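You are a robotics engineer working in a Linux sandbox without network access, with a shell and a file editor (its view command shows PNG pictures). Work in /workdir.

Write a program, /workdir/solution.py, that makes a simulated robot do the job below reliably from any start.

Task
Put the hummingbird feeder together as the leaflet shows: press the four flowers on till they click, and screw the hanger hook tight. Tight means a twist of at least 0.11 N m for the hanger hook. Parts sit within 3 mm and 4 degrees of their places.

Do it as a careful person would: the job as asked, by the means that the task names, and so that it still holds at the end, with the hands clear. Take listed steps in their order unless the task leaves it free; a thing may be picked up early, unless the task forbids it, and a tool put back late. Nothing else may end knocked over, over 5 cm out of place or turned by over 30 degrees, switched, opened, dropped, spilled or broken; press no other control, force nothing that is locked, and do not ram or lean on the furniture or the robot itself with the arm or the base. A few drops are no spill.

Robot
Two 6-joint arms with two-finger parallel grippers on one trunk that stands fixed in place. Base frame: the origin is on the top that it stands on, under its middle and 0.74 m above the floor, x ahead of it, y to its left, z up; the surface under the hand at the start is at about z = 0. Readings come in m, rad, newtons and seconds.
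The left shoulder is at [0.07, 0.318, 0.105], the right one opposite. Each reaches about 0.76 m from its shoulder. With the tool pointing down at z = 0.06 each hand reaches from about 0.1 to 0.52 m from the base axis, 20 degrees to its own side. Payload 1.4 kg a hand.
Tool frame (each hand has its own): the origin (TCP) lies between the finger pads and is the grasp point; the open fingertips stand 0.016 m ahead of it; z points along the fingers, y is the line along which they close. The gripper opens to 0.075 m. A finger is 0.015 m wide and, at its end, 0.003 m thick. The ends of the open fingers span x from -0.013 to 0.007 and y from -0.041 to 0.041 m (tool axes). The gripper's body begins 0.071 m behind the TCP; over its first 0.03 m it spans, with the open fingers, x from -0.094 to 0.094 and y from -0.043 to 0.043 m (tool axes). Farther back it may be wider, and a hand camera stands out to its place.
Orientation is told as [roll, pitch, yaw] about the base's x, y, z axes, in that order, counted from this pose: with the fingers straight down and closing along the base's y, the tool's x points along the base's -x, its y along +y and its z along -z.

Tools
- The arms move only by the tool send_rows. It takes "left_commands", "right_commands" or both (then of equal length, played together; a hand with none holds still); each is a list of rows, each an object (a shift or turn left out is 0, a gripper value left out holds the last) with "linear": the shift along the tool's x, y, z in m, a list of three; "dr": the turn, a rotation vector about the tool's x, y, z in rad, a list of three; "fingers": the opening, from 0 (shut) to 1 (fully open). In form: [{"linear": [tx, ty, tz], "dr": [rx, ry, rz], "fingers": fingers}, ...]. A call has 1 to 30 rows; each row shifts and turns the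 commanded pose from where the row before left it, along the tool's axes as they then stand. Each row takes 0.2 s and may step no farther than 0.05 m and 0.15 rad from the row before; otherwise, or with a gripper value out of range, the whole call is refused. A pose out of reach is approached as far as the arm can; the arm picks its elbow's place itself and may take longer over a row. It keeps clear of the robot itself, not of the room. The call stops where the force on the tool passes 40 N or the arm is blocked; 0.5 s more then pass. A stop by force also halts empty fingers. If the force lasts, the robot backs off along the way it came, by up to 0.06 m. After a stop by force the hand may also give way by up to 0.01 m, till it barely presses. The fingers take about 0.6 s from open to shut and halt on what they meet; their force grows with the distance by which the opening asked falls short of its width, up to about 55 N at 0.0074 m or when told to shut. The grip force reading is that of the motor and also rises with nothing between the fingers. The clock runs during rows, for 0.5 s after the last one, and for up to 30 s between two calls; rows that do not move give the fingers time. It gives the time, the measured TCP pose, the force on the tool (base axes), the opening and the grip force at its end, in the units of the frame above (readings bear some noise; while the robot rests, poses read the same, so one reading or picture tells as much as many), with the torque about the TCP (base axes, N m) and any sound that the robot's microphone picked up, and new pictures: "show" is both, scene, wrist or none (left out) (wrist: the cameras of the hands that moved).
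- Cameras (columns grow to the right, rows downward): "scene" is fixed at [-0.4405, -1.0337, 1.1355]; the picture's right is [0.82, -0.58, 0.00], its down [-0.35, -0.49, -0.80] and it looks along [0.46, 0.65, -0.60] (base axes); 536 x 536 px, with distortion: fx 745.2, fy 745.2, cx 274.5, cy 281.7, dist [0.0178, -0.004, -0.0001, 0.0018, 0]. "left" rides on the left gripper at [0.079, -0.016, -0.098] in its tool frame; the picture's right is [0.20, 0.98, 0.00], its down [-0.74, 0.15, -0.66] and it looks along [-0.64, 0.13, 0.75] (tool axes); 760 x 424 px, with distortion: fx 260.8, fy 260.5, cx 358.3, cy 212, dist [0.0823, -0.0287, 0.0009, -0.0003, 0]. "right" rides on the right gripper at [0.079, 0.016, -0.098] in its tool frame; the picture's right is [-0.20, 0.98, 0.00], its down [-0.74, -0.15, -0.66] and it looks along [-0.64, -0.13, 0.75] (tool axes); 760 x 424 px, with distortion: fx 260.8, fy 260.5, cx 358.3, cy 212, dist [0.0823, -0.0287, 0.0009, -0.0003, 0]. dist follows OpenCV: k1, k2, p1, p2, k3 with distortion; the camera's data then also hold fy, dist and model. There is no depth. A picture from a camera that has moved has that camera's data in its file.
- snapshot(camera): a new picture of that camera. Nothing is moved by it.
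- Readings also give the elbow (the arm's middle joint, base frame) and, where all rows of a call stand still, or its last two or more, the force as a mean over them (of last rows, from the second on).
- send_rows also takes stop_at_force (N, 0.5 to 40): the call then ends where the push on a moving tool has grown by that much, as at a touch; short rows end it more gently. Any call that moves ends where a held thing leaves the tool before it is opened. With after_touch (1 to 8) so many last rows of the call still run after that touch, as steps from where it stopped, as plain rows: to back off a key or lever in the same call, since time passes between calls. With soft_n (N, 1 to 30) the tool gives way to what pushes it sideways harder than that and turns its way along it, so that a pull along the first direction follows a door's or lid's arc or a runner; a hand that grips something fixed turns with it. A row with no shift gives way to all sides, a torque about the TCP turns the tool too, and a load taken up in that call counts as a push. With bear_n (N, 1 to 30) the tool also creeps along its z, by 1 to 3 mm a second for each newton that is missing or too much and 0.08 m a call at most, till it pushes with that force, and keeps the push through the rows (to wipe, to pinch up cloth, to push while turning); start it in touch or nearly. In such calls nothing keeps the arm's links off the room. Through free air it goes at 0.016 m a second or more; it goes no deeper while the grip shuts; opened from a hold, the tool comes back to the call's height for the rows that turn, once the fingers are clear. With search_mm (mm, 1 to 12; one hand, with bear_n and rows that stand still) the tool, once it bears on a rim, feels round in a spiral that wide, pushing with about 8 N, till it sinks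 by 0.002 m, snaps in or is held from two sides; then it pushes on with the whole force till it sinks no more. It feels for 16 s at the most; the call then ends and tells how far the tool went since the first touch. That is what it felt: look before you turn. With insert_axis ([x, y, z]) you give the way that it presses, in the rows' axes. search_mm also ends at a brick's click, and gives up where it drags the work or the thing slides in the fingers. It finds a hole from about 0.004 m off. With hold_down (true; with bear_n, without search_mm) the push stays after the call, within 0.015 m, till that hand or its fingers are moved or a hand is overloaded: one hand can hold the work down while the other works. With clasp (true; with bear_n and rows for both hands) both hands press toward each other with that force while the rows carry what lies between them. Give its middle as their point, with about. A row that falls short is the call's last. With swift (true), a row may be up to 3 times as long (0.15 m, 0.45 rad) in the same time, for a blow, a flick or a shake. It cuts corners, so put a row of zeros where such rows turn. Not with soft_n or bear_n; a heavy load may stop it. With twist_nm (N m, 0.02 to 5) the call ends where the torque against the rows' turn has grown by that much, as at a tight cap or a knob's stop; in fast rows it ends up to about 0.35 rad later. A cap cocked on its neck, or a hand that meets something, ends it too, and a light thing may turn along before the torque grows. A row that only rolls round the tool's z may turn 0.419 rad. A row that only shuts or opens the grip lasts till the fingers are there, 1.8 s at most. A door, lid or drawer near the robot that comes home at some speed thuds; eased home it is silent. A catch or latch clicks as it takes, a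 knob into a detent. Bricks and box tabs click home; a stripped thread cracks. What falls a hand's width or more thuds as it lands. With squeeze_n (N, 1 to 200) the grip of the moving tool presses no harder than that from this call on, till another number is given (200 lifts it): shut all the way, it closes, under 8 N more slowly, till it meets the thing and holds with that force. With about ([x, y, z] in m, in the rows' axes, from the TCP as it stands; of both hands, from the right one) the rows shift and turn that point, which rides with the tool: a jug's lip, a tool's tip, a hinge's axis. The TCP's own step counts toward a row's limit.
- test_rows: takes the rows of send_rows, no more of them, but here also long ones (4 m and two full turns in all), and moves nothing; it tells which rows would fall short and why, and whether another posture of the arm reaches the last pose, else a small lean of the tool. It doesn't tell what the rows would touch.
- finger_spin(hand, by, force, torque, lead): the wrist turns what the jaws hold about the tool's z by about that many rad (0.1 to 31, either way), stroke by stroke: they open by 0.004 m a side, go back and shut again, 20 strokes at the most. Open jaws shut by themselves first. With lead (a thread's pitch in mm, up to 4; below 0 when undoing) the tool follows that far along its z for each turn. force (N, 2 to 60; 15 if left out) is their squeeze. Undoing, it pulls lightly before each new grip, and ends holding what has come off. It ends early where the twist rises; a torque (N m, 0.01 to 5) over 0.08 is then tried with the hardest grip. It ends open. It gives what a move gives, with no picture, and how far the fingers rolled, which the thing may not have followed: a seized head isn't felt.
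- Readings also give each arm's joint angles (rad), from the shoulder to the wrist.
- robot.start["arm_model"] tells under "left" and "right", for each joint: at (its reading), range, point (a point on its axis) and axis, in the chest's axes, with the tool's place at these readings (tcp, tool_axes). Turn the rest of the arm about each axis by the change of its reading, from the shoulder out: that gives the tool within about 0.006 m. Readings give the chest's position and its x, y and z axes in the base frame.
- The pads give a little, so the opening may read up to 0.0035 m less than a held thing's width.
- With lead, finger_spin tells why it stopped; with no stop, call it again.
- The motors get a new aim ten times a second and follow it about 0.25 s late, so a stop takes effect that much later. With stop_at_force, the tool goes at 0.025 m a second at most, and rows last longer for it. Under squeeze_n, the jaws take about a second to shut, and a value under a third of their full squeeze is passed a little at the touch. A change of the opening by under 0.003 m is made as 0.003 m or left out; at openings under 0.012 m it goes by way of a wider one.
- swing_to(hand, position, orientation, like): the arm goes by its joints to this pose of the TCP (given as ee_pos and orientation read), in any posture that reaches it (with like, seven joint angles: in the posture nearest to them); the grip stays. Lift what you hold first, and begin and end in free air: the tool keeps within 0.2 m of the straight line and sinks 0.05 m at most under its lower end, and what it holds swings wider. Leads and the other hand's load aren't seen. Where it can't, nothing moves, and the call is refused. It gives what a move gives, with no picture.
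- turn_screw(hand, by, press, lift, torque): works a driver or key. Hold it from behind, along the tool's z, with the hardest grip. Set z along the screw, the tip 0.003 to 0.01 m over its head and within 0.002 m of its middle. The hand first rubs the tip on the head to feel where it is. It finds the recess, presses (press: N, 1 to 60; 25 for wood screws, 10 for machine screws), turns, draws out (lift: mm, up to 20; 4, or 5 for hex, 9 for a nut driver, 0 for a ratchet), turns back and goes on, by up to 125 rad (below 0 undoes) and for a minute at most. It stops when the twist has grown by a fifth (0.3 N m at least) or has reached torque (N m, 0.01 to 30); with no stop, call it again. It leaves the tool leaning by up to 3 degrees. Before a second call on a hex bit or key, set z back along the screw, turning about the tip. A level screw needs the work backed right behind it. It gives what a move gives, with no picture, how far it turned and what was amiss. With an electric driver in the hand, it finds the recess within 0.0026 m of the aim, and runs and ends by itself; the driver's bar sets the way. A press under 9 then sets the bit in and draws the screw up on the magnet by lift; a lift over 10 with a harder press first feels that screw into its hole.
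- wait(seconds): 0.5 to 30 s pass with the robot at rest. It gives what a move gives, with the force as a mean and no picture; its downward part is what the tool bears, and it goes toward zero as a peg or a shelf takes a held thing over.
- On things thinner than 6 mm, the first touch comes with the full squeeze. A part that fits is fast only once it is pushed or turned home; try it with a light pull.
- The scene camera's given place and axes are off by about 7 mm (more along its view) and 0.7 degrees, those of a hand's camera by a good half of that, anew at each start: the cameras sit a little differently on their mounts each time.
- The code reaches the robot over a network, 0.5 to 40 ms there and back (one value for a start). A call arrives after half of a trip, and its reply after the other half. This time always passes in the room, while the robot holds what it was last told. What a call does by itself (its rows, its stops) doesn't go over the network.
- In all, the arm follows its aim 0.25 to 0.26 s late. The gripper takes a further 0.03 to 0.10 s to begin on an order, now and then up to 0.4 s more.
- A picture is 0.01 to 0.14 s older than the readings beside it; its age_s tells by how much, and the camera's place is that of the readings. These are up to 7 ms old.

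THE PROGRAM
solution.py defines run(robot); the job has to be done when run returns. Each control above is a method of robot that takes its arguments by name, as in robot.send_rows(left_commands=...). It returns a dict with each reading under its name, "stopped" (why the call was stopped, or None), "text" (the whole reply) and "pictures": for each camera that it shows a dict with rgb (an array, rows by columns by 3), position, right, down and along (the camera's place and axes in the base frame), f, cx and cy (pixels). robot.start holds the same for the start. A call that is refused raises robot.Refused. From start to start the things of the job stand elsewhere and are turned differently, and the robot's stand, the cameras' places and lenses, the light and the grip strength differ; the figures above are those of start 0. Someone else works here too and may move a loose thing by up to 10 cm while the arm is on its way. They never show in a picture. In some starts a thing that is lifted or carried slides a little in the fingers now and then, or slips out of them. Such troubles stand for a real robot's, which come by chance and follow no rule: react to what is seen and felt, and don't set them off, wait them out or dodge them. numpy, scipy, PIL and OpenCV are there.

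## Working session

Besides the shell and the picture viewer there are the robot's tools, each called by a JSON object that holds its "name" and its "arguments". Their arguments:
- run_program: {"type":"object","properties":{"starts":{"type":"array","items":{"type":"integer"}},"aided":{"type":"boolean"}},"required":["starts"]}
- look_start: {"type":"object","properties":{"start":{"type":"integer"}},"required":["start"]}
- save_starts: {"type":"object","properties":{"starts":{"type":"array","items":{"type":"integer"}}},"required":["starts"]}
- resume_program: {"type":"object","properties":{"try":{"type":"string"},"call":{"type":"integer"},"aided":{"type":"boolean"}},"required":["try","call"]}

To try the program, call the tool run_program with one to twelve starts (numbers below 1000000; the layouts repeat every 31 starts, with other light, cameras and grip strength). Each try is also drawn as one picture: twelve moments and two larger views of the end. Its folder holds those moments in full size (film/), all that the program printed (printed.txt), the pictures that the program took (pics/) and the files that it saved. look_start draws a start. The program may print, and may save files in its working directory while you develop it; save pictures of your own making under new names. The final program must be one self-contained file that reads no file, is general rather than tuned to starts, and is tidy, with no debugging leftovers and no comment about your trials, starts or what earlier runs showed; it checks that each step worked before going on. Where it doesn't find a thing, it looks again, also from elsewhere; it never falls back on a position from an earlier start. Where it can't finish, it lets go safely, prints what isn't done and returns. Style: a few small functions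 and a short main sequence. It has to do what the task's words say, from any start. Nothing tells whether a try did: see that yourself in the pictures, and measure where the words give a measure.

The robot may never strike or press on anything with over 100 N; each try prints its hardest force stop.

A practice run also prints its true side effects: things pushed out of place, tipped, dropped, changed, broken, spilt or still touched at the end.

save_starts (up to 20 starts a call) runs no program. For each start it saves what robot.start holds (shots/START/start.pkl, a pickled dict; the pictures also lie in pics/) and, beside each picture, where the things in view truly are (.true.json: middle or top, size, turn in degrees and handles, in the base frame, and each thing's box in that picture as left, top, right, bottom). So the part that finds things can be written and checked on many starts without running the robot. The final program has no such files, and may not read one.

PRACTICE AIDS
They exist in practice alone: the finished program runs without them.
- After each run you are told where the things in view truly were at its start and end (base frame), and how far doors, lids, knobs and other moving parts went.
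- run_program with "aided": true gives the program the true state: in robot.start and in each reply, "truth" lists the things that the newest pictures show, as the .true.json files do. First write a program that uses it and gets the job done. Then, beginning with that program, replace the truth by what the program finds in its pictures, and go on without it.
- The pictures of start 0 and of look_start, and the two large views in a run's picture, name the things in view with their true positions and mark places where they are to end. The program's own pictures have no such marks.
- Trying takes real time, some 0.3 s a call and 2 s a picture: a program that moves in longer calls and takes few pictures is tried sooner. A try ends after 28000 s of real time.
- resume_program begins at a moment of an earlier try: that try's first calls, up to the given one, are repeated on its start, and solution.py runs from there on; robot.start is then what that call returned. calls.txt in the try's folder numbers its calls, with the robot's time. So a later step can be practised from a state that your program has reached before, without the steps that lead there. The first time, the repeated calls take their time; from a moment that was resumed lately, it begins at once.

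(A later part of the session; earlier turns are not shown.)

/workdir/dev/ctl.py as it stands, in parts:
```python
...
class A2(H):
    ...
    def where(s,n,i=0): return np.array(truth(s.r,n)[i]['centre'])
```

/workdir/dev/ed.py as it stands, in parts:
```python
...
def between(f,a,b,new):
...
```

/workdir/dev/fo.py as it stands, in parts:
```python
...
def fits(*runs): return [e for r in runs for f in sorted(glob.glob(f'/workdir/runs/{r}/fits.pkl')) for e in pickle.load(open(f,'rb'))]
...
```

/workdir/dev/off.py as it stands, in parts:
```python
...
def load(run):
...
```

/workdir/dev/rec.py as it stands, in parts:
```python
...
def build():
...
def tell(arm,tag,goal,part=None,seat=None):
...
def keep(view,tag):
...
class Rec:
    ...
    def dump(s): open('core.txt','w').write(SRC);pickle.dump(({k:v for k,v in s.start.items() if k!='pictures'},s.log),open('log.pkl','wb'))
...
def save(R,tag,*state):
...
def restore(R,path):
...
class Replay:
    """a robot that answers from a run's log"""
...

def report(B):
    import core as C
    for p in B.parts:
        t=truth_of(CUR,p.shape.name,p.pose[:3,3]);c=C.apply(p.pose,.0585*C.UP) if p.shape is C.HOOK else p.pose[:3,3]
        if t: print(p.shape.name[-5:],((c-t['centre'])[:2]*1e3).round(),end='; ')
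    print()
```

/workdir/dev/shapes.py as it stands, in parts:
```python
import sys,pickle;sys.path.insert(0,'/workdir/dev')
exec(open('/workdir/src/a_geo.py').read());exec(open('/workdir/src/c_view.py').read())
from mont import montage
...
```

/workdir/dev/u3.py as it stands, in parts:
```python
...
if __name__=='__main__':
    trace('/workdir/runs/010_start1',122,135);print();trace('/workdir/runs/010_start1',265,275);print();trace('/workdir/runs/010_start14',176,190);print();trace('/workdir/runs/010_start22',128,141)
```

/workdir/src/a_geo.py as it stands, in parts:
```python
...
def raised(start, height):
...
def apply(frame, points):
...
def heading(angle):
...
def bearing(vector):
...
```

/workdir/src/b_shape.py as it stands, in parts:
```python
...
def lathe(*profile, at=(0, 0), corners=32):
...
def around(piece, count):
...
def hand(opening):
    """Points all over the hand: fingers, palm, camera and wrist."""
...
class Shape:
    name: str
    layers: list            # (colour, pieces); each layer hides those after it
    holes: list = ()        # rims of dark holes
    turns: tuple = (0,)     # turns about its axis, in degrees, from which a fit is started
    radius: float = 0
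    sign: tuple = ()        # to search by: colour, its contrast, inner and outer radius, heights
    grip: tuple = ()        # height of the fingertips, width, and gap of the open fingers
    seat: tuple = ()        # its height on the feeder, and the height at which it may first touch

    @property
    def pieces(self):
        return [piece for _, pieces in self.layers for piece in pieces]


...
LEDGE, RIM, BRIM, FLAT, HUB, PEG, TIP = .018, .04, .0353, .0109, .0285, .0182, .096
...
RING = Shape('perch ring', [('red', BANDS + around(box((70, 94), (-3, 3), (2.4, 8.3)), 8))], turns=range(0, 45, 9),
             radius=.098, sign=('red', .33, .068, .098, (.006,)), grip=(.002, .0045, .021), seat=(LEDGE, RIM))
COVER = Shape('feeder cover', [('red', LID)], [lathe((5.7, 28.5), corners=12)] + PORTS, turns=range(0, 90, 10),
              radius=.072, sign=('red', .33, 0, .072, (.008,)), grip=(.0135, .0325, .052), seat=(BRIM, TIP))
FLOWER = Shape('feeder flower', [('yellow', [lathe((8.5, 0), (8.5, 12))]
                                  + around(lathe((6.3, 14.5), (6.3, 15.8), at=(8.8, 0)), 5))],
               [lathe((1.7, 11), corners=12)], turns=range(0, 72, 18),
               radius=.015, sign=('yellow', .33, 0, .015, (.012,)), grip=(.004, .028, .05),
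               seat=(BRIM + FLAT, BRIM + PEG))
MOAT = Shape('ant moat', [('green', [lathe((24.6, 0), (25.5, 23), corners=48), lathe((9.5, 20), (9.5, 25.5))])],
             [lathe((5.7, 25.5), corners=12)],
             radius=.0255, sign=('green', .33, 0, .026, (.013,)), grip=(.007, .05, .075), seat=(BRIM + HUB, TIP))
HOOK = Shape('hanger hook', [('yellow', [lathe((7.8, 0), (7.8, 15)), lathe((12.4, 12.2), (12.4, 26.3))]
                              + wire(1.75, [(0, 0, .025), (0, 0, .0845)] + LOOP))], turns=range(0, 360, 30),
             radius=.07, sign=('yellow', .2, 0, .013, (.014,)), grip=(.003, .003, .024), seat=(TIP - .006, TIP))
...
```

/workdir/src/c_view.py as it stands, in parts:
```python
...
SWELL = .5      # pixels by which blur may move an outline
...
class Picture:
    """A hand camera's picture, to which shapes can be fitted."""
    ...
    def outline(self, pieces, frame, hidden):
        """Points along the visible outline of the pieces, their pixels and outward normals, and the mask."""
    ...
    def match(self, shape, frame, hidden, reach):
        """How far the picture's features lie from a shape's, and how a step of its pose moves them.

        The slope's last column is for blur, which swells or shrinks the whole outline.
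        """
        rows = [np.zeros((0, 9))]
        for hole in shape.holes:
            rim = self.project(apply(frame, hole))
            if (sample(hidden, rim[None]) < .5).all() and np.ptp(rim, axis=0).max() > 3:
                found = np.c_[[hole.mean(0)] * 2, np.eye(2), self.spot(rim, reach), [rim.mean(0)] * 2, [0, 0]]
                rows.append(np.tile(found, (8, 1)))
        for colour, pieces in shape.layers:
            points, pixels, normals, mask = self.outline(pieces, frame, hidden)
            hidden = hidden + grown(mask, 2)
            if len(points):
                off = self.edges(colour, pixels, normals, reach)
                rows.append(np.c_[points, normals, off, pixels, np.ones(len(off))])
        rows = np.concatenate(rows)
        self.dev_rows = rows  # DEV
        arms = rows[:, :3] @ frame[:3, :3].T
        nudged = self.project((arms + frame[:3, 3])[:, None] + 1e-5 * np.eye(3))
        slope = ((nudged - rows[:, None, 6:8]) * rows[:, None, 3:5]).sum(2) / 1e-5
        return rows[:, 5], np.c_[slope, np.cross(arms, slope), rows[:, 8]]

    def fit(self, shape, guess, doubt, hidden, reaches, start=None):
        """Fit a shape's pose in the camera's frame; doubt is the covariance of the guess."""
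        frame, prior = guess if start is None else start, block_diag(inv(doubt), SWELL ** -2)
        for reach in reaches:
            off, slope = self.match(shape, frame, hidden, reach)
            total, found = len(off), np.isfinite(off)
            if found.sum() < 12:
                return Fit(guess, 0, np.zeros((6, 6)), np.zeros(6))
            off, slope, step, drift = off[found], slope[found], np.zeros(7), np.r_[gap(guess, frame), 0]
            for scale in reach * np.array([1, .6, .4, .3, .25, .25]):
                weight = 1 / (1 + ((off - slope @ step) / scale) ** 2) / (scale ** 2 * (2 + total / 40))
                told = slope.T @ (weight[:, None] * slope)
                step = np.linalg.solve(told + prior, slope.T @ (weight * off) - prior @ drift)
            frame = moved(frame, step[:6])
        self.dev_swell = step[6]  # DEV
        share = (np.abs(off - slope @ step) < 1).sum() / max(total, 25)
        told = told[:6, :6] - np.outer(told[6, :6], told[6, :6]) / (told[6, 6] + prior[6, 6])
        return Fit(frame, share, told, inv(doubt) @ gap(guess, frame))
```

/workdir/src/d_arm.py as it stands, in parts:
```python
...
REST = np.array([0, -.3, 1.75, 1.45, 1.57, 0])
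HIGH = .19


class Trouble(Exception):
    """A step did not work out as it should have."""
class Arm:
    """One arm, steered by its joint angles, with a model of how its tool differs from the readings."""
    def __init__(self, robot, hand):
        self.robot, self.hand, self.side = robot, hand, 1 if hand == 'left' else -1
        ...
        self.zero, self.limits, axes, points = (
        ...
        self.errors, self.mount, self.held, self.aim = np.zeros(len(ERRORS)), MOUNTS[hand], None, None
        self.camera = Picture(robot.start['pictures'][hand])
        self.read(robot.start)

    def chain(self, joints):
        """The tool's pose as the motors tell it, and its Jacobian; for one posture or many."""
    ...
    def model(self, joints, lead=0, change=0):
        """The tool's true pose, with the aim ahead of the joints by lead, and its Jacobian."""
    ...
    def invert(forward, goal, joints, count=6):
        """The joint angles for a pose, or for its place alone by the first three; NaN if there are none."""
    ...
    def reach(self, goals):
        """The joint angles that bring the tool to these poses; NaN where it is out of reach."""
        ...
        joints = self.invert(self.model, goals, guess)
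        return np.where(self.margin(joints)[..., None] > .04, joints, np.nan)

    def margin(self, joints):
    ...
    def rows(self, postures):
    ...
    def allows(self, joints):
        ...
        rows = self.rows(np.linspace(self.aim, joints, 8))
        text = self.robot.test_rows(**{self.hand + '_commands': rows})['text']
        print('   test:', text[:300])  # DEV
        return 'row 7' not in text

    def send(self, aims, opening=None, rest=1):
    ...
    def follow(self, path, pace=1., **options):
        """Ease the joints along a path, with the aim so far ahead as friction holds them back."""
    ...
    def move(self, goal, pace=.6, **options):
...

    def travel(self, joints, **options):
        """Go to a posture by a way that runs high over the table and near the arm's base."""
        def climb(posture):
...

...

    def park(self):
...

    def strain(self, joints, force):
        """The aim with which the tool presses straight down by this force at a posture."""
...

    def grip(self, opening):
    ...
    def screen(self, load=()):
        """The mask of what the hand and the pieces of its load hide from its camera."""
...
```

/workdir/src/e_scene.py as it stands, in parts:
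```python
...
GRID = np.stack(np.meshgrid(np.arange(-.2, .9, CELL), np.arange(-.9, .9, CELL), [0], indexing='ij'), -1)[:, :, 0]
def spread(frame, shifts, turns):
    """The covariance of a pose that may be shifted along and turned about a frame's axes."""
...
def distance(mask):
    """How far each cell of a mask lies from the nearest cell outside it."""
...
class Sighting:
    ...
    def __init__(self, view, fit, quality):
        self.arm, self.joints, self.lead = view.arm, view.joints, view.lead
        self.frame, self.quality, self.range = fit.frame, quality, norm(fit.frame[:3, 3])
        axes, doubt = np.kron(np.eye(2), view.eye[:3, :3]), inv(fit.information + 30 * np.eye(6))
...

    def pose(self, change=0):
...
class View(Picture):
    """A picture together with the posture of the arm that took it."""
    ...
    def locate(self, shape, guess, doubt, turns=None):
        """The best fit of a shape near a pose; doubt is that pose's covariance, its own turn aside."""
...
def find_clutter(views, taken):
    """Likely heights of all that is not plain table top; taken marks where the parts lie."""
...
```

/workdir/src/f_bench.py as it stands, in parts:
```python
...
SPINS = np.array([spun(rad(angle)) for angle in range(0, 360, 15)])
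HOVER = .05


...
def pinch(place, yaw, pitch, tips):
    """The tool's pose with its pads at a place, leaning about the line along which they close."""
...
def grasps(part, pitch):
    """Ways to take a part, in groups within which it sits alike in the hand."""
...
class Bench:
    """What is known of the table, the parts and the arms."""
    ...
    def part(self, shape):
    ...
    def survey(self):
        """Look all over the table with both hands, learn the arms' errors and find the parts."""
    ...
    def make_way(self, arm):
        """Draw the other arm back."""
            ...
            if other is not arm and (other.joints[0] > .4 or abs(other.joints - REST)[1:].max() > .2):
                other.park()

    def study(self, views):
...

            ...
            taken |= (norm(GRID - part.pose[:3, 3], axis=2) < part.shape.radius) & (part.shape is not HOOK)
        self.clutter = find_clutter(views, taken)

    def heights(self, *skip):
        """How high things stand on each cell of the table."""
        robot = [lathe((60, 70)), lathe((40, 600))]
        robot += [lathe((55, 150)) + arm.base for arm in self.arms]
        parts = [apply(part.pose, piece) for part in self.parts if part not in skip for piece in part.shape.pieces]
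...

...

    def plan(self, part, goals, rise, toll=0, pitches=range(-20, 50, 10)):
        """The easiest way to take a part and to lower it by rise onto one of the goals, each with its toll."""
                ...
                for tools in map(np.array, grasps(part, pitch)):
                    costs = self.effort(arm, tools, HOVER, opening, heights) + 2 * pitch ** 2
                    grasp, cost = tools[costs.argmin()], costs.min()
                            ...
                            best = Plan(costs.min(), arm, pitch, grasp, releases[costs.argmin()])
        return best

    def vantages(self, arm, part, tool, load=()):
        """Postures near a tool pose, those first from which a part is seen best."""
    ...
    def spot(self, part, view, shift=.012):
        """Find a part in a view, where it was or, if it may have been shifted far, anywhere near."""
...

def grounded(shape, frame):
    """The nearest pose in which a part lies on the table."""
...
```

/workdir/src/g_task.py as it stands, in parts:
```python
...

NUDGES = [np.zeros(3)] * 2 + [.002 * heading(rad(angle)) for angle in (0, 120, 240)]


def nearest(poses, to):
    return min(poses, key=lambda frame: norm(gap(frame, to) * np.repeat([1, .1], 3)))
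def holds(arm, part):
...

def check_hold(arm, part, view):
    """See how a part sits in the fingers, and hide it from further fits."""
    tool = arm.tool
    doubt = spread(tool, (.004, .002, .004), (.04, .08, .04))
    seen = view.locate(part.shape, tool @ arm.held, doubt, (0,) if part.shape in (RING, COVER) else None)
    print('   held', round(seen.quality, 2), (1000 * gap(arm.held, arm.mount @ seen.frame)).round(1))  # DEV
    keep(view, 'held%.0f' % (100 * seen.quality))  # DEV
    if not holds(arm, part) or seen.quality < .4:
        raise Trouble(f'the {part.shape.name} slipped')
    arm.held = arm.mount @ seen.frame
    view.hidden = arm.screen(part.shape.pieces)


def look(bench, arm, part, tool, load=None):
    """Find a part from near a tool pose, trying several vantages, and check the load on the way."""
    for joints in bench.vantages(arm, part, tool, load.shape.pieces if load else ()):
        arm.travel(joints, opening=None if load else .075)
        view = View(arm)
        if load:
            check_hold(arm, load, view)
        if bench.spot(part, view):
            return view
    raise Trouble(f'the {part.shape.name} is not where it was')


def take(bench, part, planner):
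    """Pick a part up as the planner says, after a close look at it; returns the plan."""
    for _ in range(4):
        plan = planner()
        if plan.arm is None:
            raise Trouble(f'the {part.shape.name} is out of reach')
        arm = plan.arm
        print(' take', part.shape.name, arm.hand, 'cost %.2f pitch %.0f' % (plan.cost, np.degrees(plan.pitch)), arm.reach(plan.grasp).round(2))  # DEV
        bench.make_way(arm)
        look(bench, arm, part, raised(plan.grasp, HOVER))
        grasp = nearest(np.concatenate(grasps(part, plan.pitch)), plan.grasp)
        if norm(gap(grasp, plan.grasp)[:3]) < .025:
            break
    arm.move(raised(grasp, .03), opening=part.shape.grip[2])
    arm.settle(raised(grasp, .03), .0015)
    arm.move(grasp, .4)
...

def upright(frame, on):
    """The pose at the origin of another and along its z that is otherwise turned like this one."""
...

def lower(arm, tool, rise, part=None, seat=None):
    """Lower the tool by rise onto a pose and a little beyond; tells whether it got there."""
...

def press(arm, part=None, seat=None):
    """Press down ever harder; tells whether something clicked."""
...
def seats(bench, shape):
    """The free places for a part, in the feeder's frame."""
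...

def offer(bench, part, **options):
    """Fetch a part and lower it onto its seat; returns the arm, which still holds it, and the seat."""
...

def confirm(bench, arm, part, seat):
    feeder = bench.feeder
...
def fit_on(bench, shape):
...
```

View /workdir/dev/a.png

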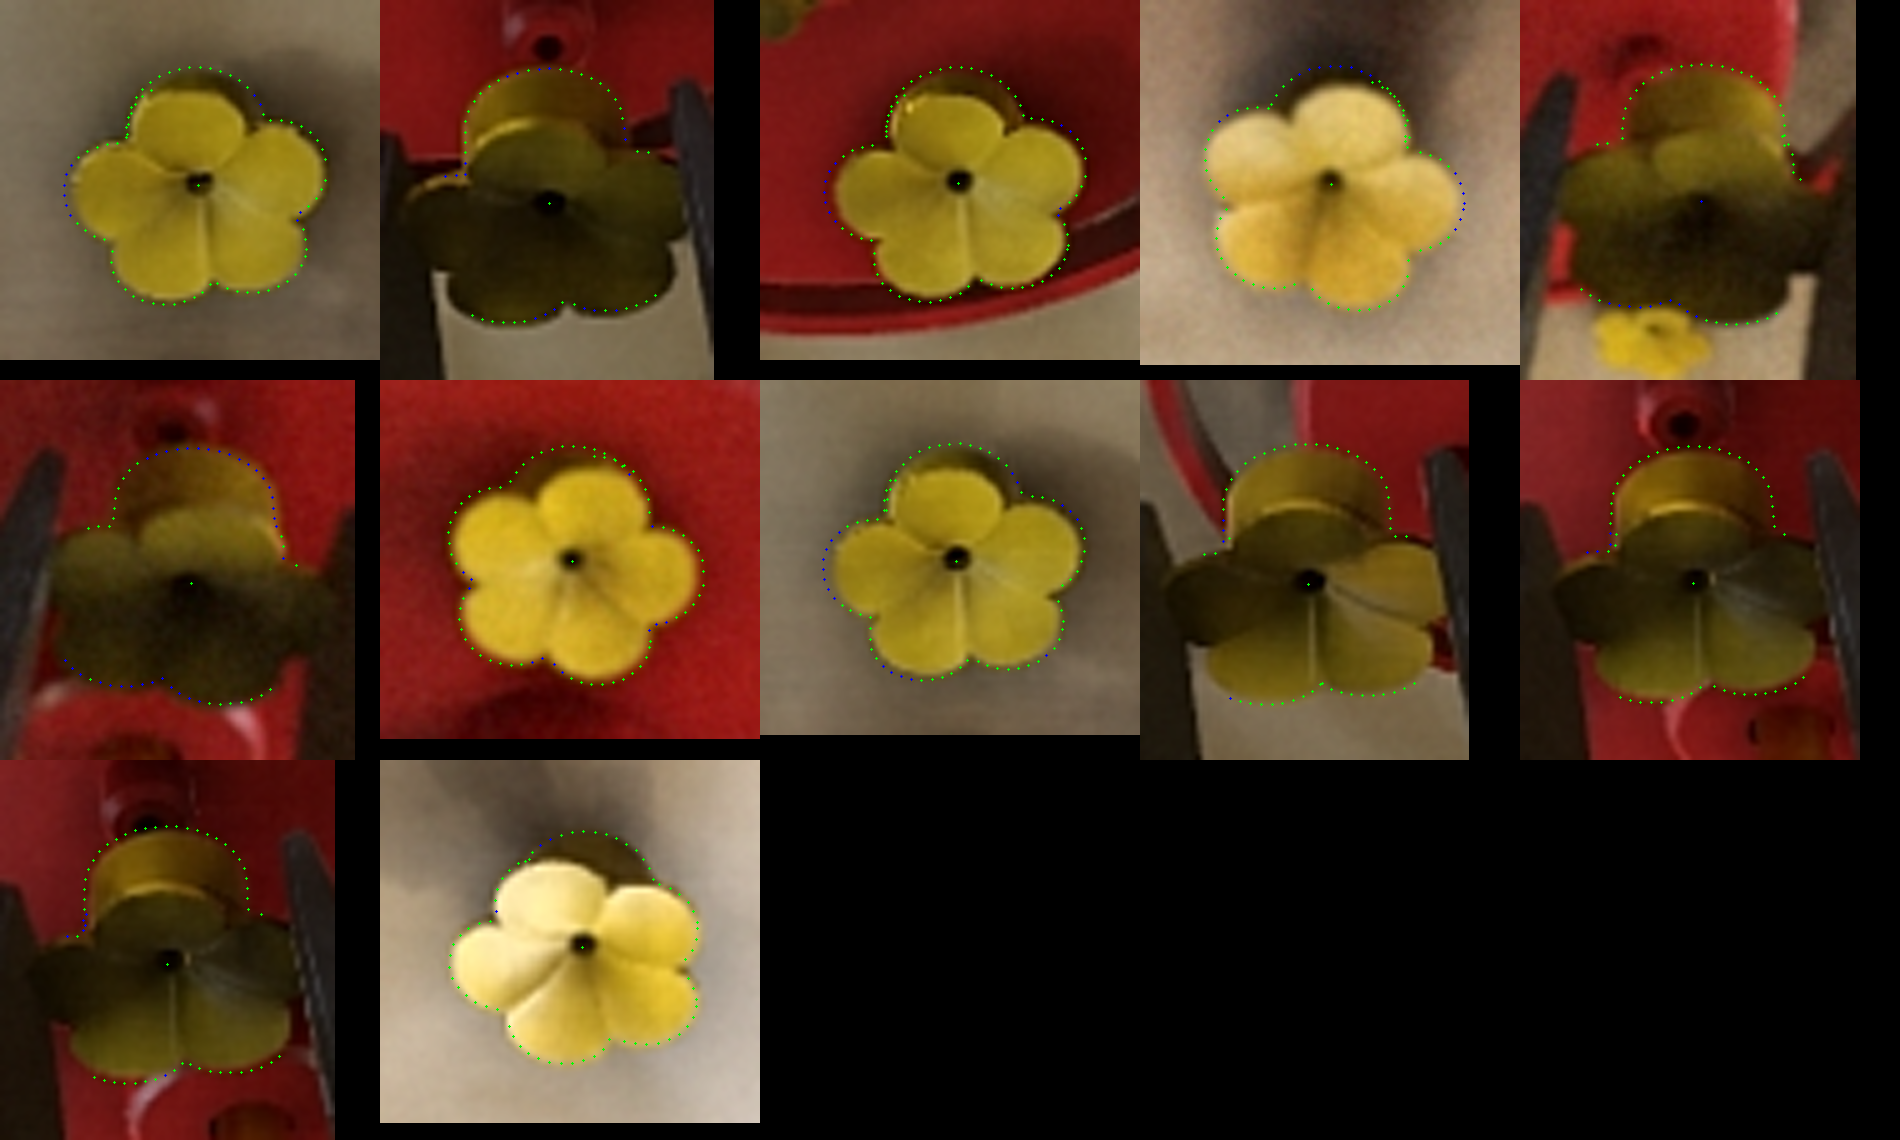

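```bash
cd /workdir; python - <<'E'
import sys;sys.path.insert(0,'dev');from ed import *
sub('b_shape.py',"""[lathe((8.5, 0), (8.5, 12))]
                                  + around(lathe((6.3, 14.5), (6.3, 15.8), at=(8.8, 0)), 5))],
               [lathe((1.7, 11), corners=12)]""","""[lathe((8.9, 0), (8.9, 12))]
                                  + around(lathe((6.6, 14.8), (6.6, 15.8), at=(9.5, 0)), 5))],
               [lathe((1.7, 11.5), corners=12)]""")
sub('c_view.py',"""        The slope's last column is for blur, which swells or shrinks the whole outline.""","""        The slope's last two columns are for blur, which swells the outline, and for an error in size.""")
sub('c_view.py',"np.c_[slope, np.cross(arms, slope), rows[:, 8]]","np.c_[slope, np.cross(arms, slope), rows[:, 8], (arms * slope).sum(1)]")
sub('c_view.py',"""        frame, prior = guess if start is None else start, block_diag(inv(doubt), SWELL ** -2)
""","""        frame = guess if start is None else start
        prior = block_diag(inv(doubt), SWELL ** -2, shape.vague ** -2)
""")
sub('c_view.py',"np.zeros(7), np.r_[gap(guess, frame), 0]","np.zeros(8), np.r_[gap(guess, frame), 0, 0]")
sub('c_view.py',"told[:6, :6] - np.outer(told[6, :6], told[6, :6]) / (told[6, 6] + prior[6, 6])","told[:6, :6] - told[:6, 6:] @ inv((told + prior)[6:, 6:]) @ told[6:, :6]")
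sub('b_shape.py',"""    radius: float = 0
""","""    radius: float = 0
    vague: float = .003     # the share by which its size may seem to differ
""")
sub('b_shape.py',"radius=.015,","radius=.015, vague=.05,")
sub('b_shape.py',"radius=.0255,","radius=.0255, vague=.015,")
sub('e_scene.py',"""        self.frame, self.quality, self.range = fit.frame, quality, norm(fit.frame[:3, 3])""","""        self.frame, self.share, self.quality, self.range = fit.frame, fit.share, quality, norm(fit.frame[:3, 3])""")
# arm
sub('d_arm.py',"HIGH = .19\n","")
between('d_arm.py',"    def travel(","    def strain(",'''    def travel(self, joints, height, **options):
        """Go to a posture by a way that keeps the tool this high, and near the arm's base if it is long."""
        def climb(posture):
            way = self.model(posture)[0][:3, 3] - self.base
            radius, top = np.hypot(*way[:2]), max(way[2], height)
            return [np.r_[radius, bearing(way), way[2], posture],
                    np.r_[radius - .3 * (top - way[2]) * (radius > .4), bearing(way), top, posture],
                    np.r_[np.clip(radius, .2, .34), bearing(way), top, posture]]

        corners = climb(self.joints) + climb(joints)[::-1]
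        if abs(corners[0][1] - corners[-1][1]) < .45:
            del corners[2:4]
        stops = np.concatenate([np.linspace(a, b, 7)[1:] for a, b in zip(corners, corners[1:])])
        goals = np.array([pose(self.base + r * heading(angle) + z * UP) for r, angle, z in stops[:, :3]])
        path = stops[:, 3:]
        for _ in range(4):
            wrist = np.clip(stops[:, 4:7].sum(1) - path[:, 1:3].sum(1), -1.45, 1.45)
            path = self.invert(self.model, goals, np.c_[path[:, :3], wrist, path[:, 4:]], 3)
        self.follow([*path[self.margin(path) > .02], joints], **options)

''')
sub('d_arm.py',"""        text = self.robot.test_rows(**{self.hand + '_commands': rows})['text']
        print('   test:', text[:300])  # DEV
        return 'row 7' not in text
""","""        if '7 (row' in self.robot.test_rows(**{self.hand + '_commands': rows})['text']:
            print('   barred', joints.round(2))  # DEV
            self.barred = np.r_[self.barred, [joints]]
            return False
        return True
""")
sub('d_arm.py',"        self.camera = Picture(robot.start['pictures'][hand])\n","        self.camera, self.barred = Picture(robot.start['pictures'][hand]), np.full((1, 6), 9.)\n")
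sub('d_arm.py',"""        return np.where(self.margin(joints)[..., None] > .04, joints, np.nan)""","""        free = (self.margin(joints) > .04) & (norm(joints[..., None, :] - self.barred, axis=-1).min(-1) > .3)
        return np.where(free[..., None], joints, np.nan)""")
# bench
sub('f_bench.py',"""                other.park()
""","""                self.travel(other, np.r_[min(other.joints[0], .3), REST[1:]])

    def travel(self, arm, joints, load=(), **options):
        \"\"\"Take an arm to a posture, with its hand and load passing over the feeder.\"\"\"
        points = np.concatenate([hand(arm.opening), *(apply(arm.held, piece) for piece in load)])
        hang = max(-(points @ tool[2, :3]).min() for tool in arm.chain(np.array([arm.joints, joints]))[0])
        arm.travel(joints, max(piece[:, 2].max() for piece in self.feeder.shape.pieces) + CLEAR + hang, **options)
""")
sub('f_bench.py',"HOVER = .05\n","HOVER, CLEAR = .05, .022\n")
sub('f_bench.py',"lathe((55, 150))","lathe((55, 350))")
sub('f_bench.py',"rise, toll=0, pitches=range(-20, 50, 10)):","rise, toll=0, pitches=range(-20, 50, 10), lean=2):")
sub('f_bench.py',"+ 2 * pitch ** 2","+ lean * pitch ** 2")
sub('f_bench.py',"""        return best

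""","""        if best.arm and not all(map(best.arm.allows, best.arm.reach(np.array([best.grasp, best.release])))):
            return self.plan(part, goals, rise, toll, pitches, lean)
        return best

    def plan_shift(self, part):
        \"\"\"The easiest way to move a part to a free place that suits the arm nearest to the feeder.\"\"\"
        middle, home = self.feeder.pose[:3, 3], min(self.arms, key=lambda arm: norm(arm.base - self.feeder.pose[:3, 3]))
        room = distance(self.heights(part) == 0) - part.shape.radius
        if part is not self.feeder:
            room = np.minimum(room, norm(GRID - middle, axis=2) - RING.radius - part.shape.radius)
        tolls = 30 * (norm(GRID - home.base, axis=2) - .28) ** 2 + .01 / np.maximum(room - .01, 1e-6)
        tolls = np.where(self.table, tolls, np.inf)[::5, ::5].ravel()
        cells = np.argsort(tolls)[:40]
        centred = pose(-centre(part) * [1, 1, 0]) @ grounded(part.shape, part.pose)
        goals = np.concatenate([pose(at) @ SPINS[::2] @ centred for at in GRID[::5, ::5].reshape(-1, 3)[cells]])
        tolls = np.repeat(tolls[cells], len(SPINS[::2]))
        if part.shape is HOOK:
            outward = goals[:, :3, 3] - home.base
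            tolls += 8 * ((goals[:, :3, 2] * outward).sum(1) / norm(outward, axis=1) + .3) ** 2
        return self.plan(part, goals, HOVER, tolls)

""")
sub('f_bench.py',"""        self.clutter = find_clutter(views, taken)
""","""        self.clutter = find_clutter(views, taken)
        self.table = cv2.fillConvexPoly(np.uint8(taken), cv2.convexHull(np.argwhere(taken)[:, ::-1]), 1) > 0
""")
sub('f_bench.py',"""def grounded(shape, frame):""",'''def centre(part):
    return apply(part.pose, (part.shape is HOOK) * .055 * UP)


def grounded(shape, frame):''')
between('g_task.py',"NUDGES =","def nearest",'''NUDGES = [.0013 * k ** .5 * heading(2.4 * k) for k in range(14)]


''')
between('g_task.py',"def check_hold","def upright",'''def check_hold(arm, part, view):
    """See how a part sits in the fingers, and hide it from further fits."""
    if not holds(arm, part):
        raise Trouble(f'the {part.shape.name} slipped')
    tool = arm.tool
    doubt = spread(tool, (.003, .002, .003), (.03, .08, .03))
    seen = view.locate(part.shape, tool @ arm.held, doubt, (0,) if part.shape in (RING, COVER) else None)
    print('   held', round(seen.share, 2), (1000 * gap(arm.held, arm.mount @ seen.frame)).round(1))  # DEV
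    keep(view, 'held%.0f' % (100 * seen.share))  # DEV
    if seen.share > .4:
        arm.held = arm.mount @ seen.frame
    view.hidden = arm.screen(part.shape.pieces)


def look(bench, arm, part, tool, load=None):
    """Find a part from near a tool pose, trying several vantages, and check the load on the way."""
    pieces = load.shape.pieces if load else ()
    for joints in filter(arm.allows, bench.vantages(arm, part, tool, pieces)):
        bench.travel(arm, joints, pieces, opening=None if load else .075)
        view = View(arm)
        if load:
            check_hold(arm, load, view)
        if bench.spot(part, view):
            return view
    raise Trouble(f'the {part.shape.name} is not where it was')


def lower(arm, tool, beyond=.004, step=.01, part=None, seat=None):
    """Lower the tool step by step onto a pose and a little beyond; returns how far over it it stops."""
    drift = np.zeros(3)
    while True:
        height = max(gap(tool, arm.tool)[2] - step, -beyond)
        arm.move(pose(height * UP - drift) @ tool, .3)
        miss = gap(raised(tool, height), arm.tool)[:3]
        tell(arm, 'down %.0f' % (1000 * height), raised(tool, height), part, seat)  # DEV
        if miss[2] > .0055 or height == -beyond:
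            return height + miss[2]
        drift += miss * [.6, .6, 0]


def take(bench, part, planner):
    """Pick a part up as the planner says, after a close look at it; returns the plan."""
    for _ in range(4):
        plan = planner()
        if plan.arm is None:
            raise Trouble(f'the {part.shape.name} is out of reach')
        arm = plan.arm
        print(' take', part.shape.name, arm.hand, 'cost %.2f pitch %.0f' % (plan.cost, np.degrees(plan.pitch)), arm.reach(plan.grasp).round(2))  # DEV
        bench.make_way(arm)
        look(bench, arm, part, raised(plan.grasp, HOVER))
        grasp = nearest(np.concatenate(grasps(part, plan.pitch)), plan.grasp)
        if norm(gap(grasp, plan.grasp)[:3]) < .025:
            break
    arm.move(raised(grasp, .04), opening=part.shape.grip[2])
    if lower(arm, grasp, 0, .017) > .006:
        raise Trouble(f'the fingers met something by the {part.shape.name}')
    arm.grip(0)
    tell(arm, 'shut', grasp)  # DEV
    arm.held, part.track = inv(arm.tool) @ part.pose, []
    arm.move(raised(grasp, HOVER))
    if not holds(arm, part):
        raise Trouble(f'the fingers missed the {part.shape.name}')
    return plan


def let_go(arm, part, rise=HOVER):
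    arm.grip(part.shape.grip[2])
    part.pose, arm.held = arm.tool @ arm.held, None
    arm.move(raised(arm.tool, rise))


def shift(bench, part):
    """Move a part to a better place on the table."""
    plan = take(bench, part, lambda: bench.plan_shift(part))
    arm = plan.arm
    bench.travel(arm, arm.reach(raised(plan.release, HOVER)), part.shape.pieces)
    check_hold(arm, part, View(arm))
    lower(arm, grounded(part.shape, arm.tool @ arm.held) @ inv(arm.held), .002, .017)
    let_go(arm, part)
    part.pose = grounded(part.shape, part.pose)


''')
between('g_task.py',"def lower(arm, tool, rise","def press","")
between('g_task.py',"def offer","def confirm",'''def fetch(bench, part):
    """Pick a part up in a way that brings it to a free seat, after moving it nearer if need be."""
    def planner():
        goals = np.concatenate([bench.feeder.pose @ seat @ SPINS for seat in seats(bench, part.shape)])
        leaning = dict(pitches=(-38, -30), lean=0) if part.shape is HOOK else dict(lean=4)
        return bench.plan(part, goals, TIP + CLEAR - part.shape.seat[0], **leaning)

    for _ in range(3):
        cost = planner().cost
        if cost < 1 or cost < bench.plan_shift(part).cost + .6:
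            break
        shift(bench, part)
    return take(bench, part, planner)


def offer(bench, part):
    """Fetch a part and lower it onto its seat; returns the arm, which still holds it, and the seat."""
    feeder, plan = bench.feeder, fetch(bench, part)
    arm, (floor, entry) = plan.arm, part.shape.seat
    seat = min(seats(bench, part.shape), key=lambda seat: norm((feeder.pose @ seat - plan.release @ arm.held)[:3, 3]))

    def goal(height=floor):
        return upright(plan.release @ arm.held, feeder.pose @ raised(seat, height - floor)) @ inv(arm.held)

    for _ in range(3):
        look(bench, arm, feeder, goal(TIP + CLEAR), part)
        arm.move(goal(TIP + CLEAR))
        arm.move(goal(entry + .014), .4)
        view = View(arm)
        check_hold(arm, part, view)
        bench.spot(feeder, view, .004)
        if part.shape is HOOK: save(arm.robot, 'overhook', bench, arm, part, goal(), seat); return arm, seat  # DEV
        for nudge in NUDGES:
            height = lower(arm, pose(nudge) @ goal(), part=part, seat=seat[:3, 3])
            if height < .0055 and (part.shape is not FLOWER or press(arm, part, seat[:3, 3])):
                return arm, seat
            arm.move(raised(arm.tool, .009), .4)
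        arm.move(goal(TIP + CLEAR), .4)
    raise Trouble(f'the {part.shape.name} does not go on')


''')
sub('dev/rec.py',"def report(B):","""def main(robot,job,ck=None,loud=0):
    \"\"\"runs job(R,*state); all output goes to log.txt, only '==' lines and the end to stdout\"\"\"
    import contextlib,traceback
    R=Rec(robot);state=restore(R,ck) if ck else ();out=io.StringIO()
    try:
        with contextlib.redirect_stdout(out): job(R,*state)
    except Exception as e: out.write(traceback.format_exc())
    finally:
        R.dump();T=out.getvalue();open('log.txt','w').write(T);L=T.strip().split('\\n')
        print(' '.join(l.split()[2]+'@'+l.split()[4] for l in L if l.startswith('== check')));print('\\n'.join(l[:170] for l in L[-2:]))
def report(B):""")
E
cat > solution.py <<'E'
import sys; sys.path.insert(0,'/workdir/dev')
import rec
C=rec.build();from core import *
def job(R):
    B=Bench(R);B.survey();rec.save(R,'survey',B);rec.report(B)
    for k,s in enumerate((RING,COVER,FLOWER,FLOWER,FLOWER,FLOWER,MOAT)):
        fit_on(B,s);rec.save(R,f'p{k}',B)
    offer(B,B.part(HOOK))
def run(robot): rec.main(robot,job)
E
cat > dev/p3.py <<'E'
"""plan test on a survey checkpoint"""
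import sys,os,time;sys.path.insert(0,'/workdir/dev');import rec
C=rec.build();from core import *
os.chdir('/tmp/rp');R=rec.Rec(rec.Replay('/workdir/runs/010_start1'));B=Bench(R);B.survey();rec.report(B)
Arm.allows=lambda s,j:True
for p in B.parts:
    t=time.time();pl=B.plan_shift(p);print(p.shape.name,pl.arm.hand,round(pl.cost,2),np.degrees(pl.pitch),pl.release[:3,3].round(2),round(time.time()-t,1))
p=B.part(HOOK);pl=B.plan(p,B.feeder.pose@pose((0,0,.09))@SPINS,.03,pitches=(-38,-30),lean=0);print(pl.cost,pl.pitch,p.pose.round(2))
a=B.arms[0];a.follow=lambda path,**k:print(np.c_[a.model(np.array(path))[0][:,:3,3],np.array(path)].round(2)[::3])
B.travel(a,a.reach(pinch(np.array([.4,0,0]),-1,0,.05)))
E
python dev/p3.py
```

```text
chi 1.04 10.4 [('dish', 5.9), ('ring', 3.2), ('over', 4.6), ('ower', 5.3), ('ower', 3.5), ('ower', 3.3), ('ower', 3.0), ('moat', 4.2), ('hook', 1.9)]
 dish [-4. -3.];  ring [-9. -1.]; cover [-10.   7.]; lower [-4. -0.]; lower [108. -48.]; lower [-4. -1.]; lower [-7. -1.];  moat [-8. -2.];  hook [-10.  -2.]; 
nectar dish left 0.51 10.0 [0.18 0.   0.08] 0.4
perch ring left 2.69 0.0 [0.3  0.25 0.02] 0.4
feeder cover right 0.45 10.0 [ 0.36 -0.2   0.03] 0.3
feeder flower right 0.23 0.0 [ 0.3  -0.18  0.02] 0.5
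feeder flower right 0.37 10.0 [ 0.32 -0.16  0.02] 0.4
feeder flower right 0.29 0.0 [ 0.32 -0.16  0.02] 0.2
feeder flower right 0.32 10.0 [ 0.32 -0.16  0.02] 0.6
ant moat left 0.71 -10.0 [ 0.34 -0.12  0.02] 0.4
hanger hook left 1.3 20.0 [ 0.34 -0.14  0.02] 0.5
24.938821806085443 -0.6632251157578453 [[ 0.75 -0.62 -0.25  0.23]
 [-0.23  0.12 -0.97  0.43]
 [ 0.62  0.78 -0.05  0.01]
 [ 0.    0.    0.    1.  ]]
[[ 0.24  0.3   0.2  -0.   -0.3   1.76  1.45  1.57 -0.  ]
 [ 0.24  0.3   0.2  -0.   -0.3   1.76  1.45  1.57 -0.  ]
 [ 0.24  0.3   0.2   0.   -0.28  1.75  1.45  1.57 -0.  ]
 [ 0.25  0.3   0.2   0.   -0.24  1.72  1.44  1.57 -0.  ]
 [  nan   nan   nan   nan   nan   nan   nan   nan   nan]]
```

```bash
cd /workdir && ls -la . src dev runs && wc -l src/*.py && cat solution.py
```

```text
.:
total 36
drwxr-xr-x  8 agent agent 4096 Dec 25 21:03 .
drwxr-xr-x 22 root  root  4096 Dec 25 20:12 ..
drwxr-xr-x  3 agent agent 4096 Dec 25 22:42 dev
drwxr-xr-x  2 agent agent 4096 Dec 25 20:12 pics
drwxr-xr-x 23 agent agent 4096 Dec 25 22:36 runs
drwxr-xr-x 42 agent agent 4096 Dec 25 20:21 shots
-rw-r--r--  1 agent agent  342 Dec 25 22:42 solution.py
drwxr-xr-x  2 agent agent 4096 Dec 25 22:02 src
drwxr-xr-x  3 agent agent 4096 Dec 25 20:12 start0

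dev:
total 8880
drwxr-xr-x 3 agent agent    4096 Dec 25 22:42 .
drwxr-xr-x 8 agent agent    4096 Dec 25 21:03 ..
drwxr-xr-x 2 agent agent    4096 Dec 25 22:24 __pycache__
-rw-r--r-- 1 agent agent 1419785 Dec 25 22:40 a.png
-rw-r--r-- 1 agent agent    1583 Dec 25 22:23 at.py
-rw-r--r-- 1 agent agent 3030943 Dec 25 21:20 b.png
-rw-r--r-- 1 agent agent  143113 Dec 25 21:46 c0.png
-rw-r--r-- 1 agent agent  152611 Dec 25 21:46 c17.png
-rw-r--r-- 1 agent agent    3822 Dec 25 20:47 ctl.py
-rw-r--r-- 1 agent agent    1136 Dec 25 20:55 d1.py
-rw-r--r-- 1 agent agent     316 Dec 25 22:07 ed.py
-rw-r--r-- 1 agent agent     678 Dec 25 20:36 f1.py
-rw-r--r-- 1 agent agent     683 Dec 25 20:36 f2.py
-rw-r--r-- 1 agent agent    1630 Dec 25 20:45 f3.py
-rw-r--r-- 1 agent agent     968 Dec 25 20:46 f4.py
-rw-r--r-- 1 agent agent     288 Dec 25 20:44 fing.npy
-rw-r--r-- 1 agent agent    4835 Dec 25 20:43 fing.py
-rw-r--r-- 1 agent agent     989 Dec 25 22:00 fo.py
-rw-r--r-- 1 agent agent    1135 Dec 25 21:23 h1.py
-rw-r--r-- 1 agent agent     910 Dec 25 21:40 k1.py
-rw-r--r-- 1 agent agent    2174 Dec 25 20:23 kin.py
-rw-r--r-- 1 agent agent     311 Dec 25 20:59 l1.py
-rw-r--r-- 1 agent agent     669 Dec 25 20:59 l2.py
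-rw-r--r-- 1 agent agent  210143 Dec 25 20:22 lay.png
-rw-r--r-- 1 agent agent    1664 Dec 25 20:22 lay.py
-rw-r--r-- 1 agent agent    3482 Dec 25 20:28 lib.py
-rw-r--r-- 1 agent agent 3866608 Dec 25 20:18 m1.png
-rw-r--r-- 1 agent agent     699 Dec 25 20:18 mont.py
-rw-r--r-- 1 agent agent   45099 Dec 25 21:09 obs5.pkl
-rw-r--r-- 1 agent agent    2031 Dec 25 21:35 off.py
-rw-r--r-- 1 agent agent     185 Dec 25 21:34 p1.py
-rw-r--r-- 1 agent agent     375 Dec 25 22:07 p2.py
-rw-r--r-- 1 agent agent     747 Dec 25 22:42 p3.py
-rw-r--r-- 1 agent agent     851 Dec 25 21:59 r1.py
-rw-r--r-- 1 agent agent    5988 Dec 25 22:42 rec.py
-rw-r--r-- 1 agent agent    1283 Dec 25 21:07 s1.py
-rw-r--r-- 1 agent agent     878 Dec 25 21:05 s2.py
-rw-r--r-- 1 agent agent    1444 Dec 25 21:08 s3.py
-rw-r--r-- 1 agent agent    1388 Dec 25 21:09 s4.py
-rw-r--r-- 1 agent agent    1786 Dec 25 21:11 s5.py
-rw-r--r-- 1 agent agent    8608 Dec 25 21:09 shapes.py
-rw-r--r-- 1 agent agent    4741 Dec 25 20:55 sil.py
-rw-r--r-- 1 agent agent    1055 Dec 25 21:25 t1.py
-rw-r--r-- 1 agent agent    1223 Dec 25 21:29 t2.py
-rw-r--r-- 1 agent agent    1300 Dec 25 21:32 t3.py
-rw-r--r-- 1 agent agent     421 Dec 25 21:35 t4.py
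-rw-r--r-- 1 agent agent    1842 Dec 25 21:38 t5.py
-rw-r--r-- 1 agent agent     934 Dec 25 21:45 t6.py
-rw-r--r-- 1 agent agent     420 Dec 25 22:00 u1.py
-rw-r--r-- 1 agent agent    1240 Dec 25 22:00 u2.py
-rw-r--r-- 1 agent agent    1068 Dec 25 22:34 u3.py
-rw-r--r-- 1 agent agent    1644 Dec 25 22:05 u4.py
-rw-r--r-- 1 agent agent    1678 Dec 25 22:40 u5.py
-rw-r--r-- 1 agent agent    3474 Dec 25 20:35 vis.py

runs:
total 92
drwxr-xr-x 23 agent agent 4096 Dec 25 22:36 .
drwxr-xr-x  8 agent agent 4096 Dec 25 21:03 ..
drwxr-xr-x  3 agent agent 4096 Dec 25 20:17 002_start1
drwxr-xr-x  4 agent agent 4096 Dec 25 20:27 004_start1
drwxr-xr-x  4 agent agent 4096 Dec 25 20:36 005_start29
drwxr-xr-x  4 agent agent 4096 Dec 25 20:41 006_start29
drwxr-xr-x  4 agent agent 4096 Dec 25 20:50 007_start29
drwxr-xr-x  4 agent agent 4096 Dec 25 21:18 008_start0
drwxr-xr-x  4 agent agent 4096 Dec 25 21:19 008_start12
drwxr-xr-x  4 agent agent 4096 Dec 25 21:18 008_start17
drwxr-xr-x  4 agent agent 4096 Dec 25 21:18 008_start24
drwxr-xr-x  4 agent agent 4096 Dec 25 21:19 008_start30
drwxr-xr-x  4 agent agent 4096 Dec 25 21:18 008_start7
drwxr-xr-x  4 agent agent 4096 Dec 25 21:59 009_start1
drwxr-xr-x  4 agent agent 4096 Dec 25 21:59 009_start22
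drwxr-xr-x  4 agent agent 4096 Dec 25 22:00 009_start29
drwxr-xr-x  4 agent agent 4096 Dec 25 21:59 009_start5
drwxr-xr-x  4 agent agent 4096 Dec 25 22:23 010_start1
drwxr-xr-x  4 agent agent 4096 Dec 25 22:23 010_start14
drwxr-xr-x  4 agent agent 4096 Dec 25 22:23 010_start22
drwxr-xr-x  4 agent agent 4096 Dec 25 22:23 010_start5
drwxr-xr-x  4 agent agent 4096 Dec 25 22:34 011_start1
drwxr-xr-x  4 agent agent 4096 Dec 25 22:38 012_start1

src:
total 80
drwxr-xr-x 2 agent agent  4096 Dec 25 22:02 .
drwxr-xr-x 8 agent agent  4096 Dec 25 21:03 ..
-rw-r--r-- 1 agent agent  1465 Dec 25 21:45 a_geo.py
-rw-r--r-- 1 agent agent  6144 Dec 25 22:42 b_shape.py
-rw-r--r-- 1 agent agent  8569 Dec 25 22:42 c_view.py
-rw-r--r-- 1 agent agent 11609 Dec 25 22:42 d_arm.py
-rw-r--r-- 1 agent agent 10470 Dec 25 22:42 e_scene.py
-rw-r--r-- 1 agent agent 11539 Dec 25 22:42 f_bench.py
-rw-r--r-- 1 agent agent  8253 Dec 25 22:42 g_task.py
   63 src/a_geo.py
  109 src/b_shape.py
  155 src/c_view.py
  211 src/d_arm.py
  199 src/e_scene.py
  216 src/f_bench.py
  189 src/g_task.py
 1142 total
import sys; sys.path.insert(0,'/workdir/dev')
import rec
C=rec.build();from core import *
def job(R):
    B=Bench(R);B.survey();rec.save(R,'survey',B);rec.report(B)
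    for k,s in enumerate((RING,COVER,FLOWER,FLOWER,FLOWER,FLOWER,MOAT)):
        fit_on(B,s);rec.save(R,f'p{k}',B)
    offer(B,B.part(HOOK))
def run(robot): rec.main(robot,job)
```

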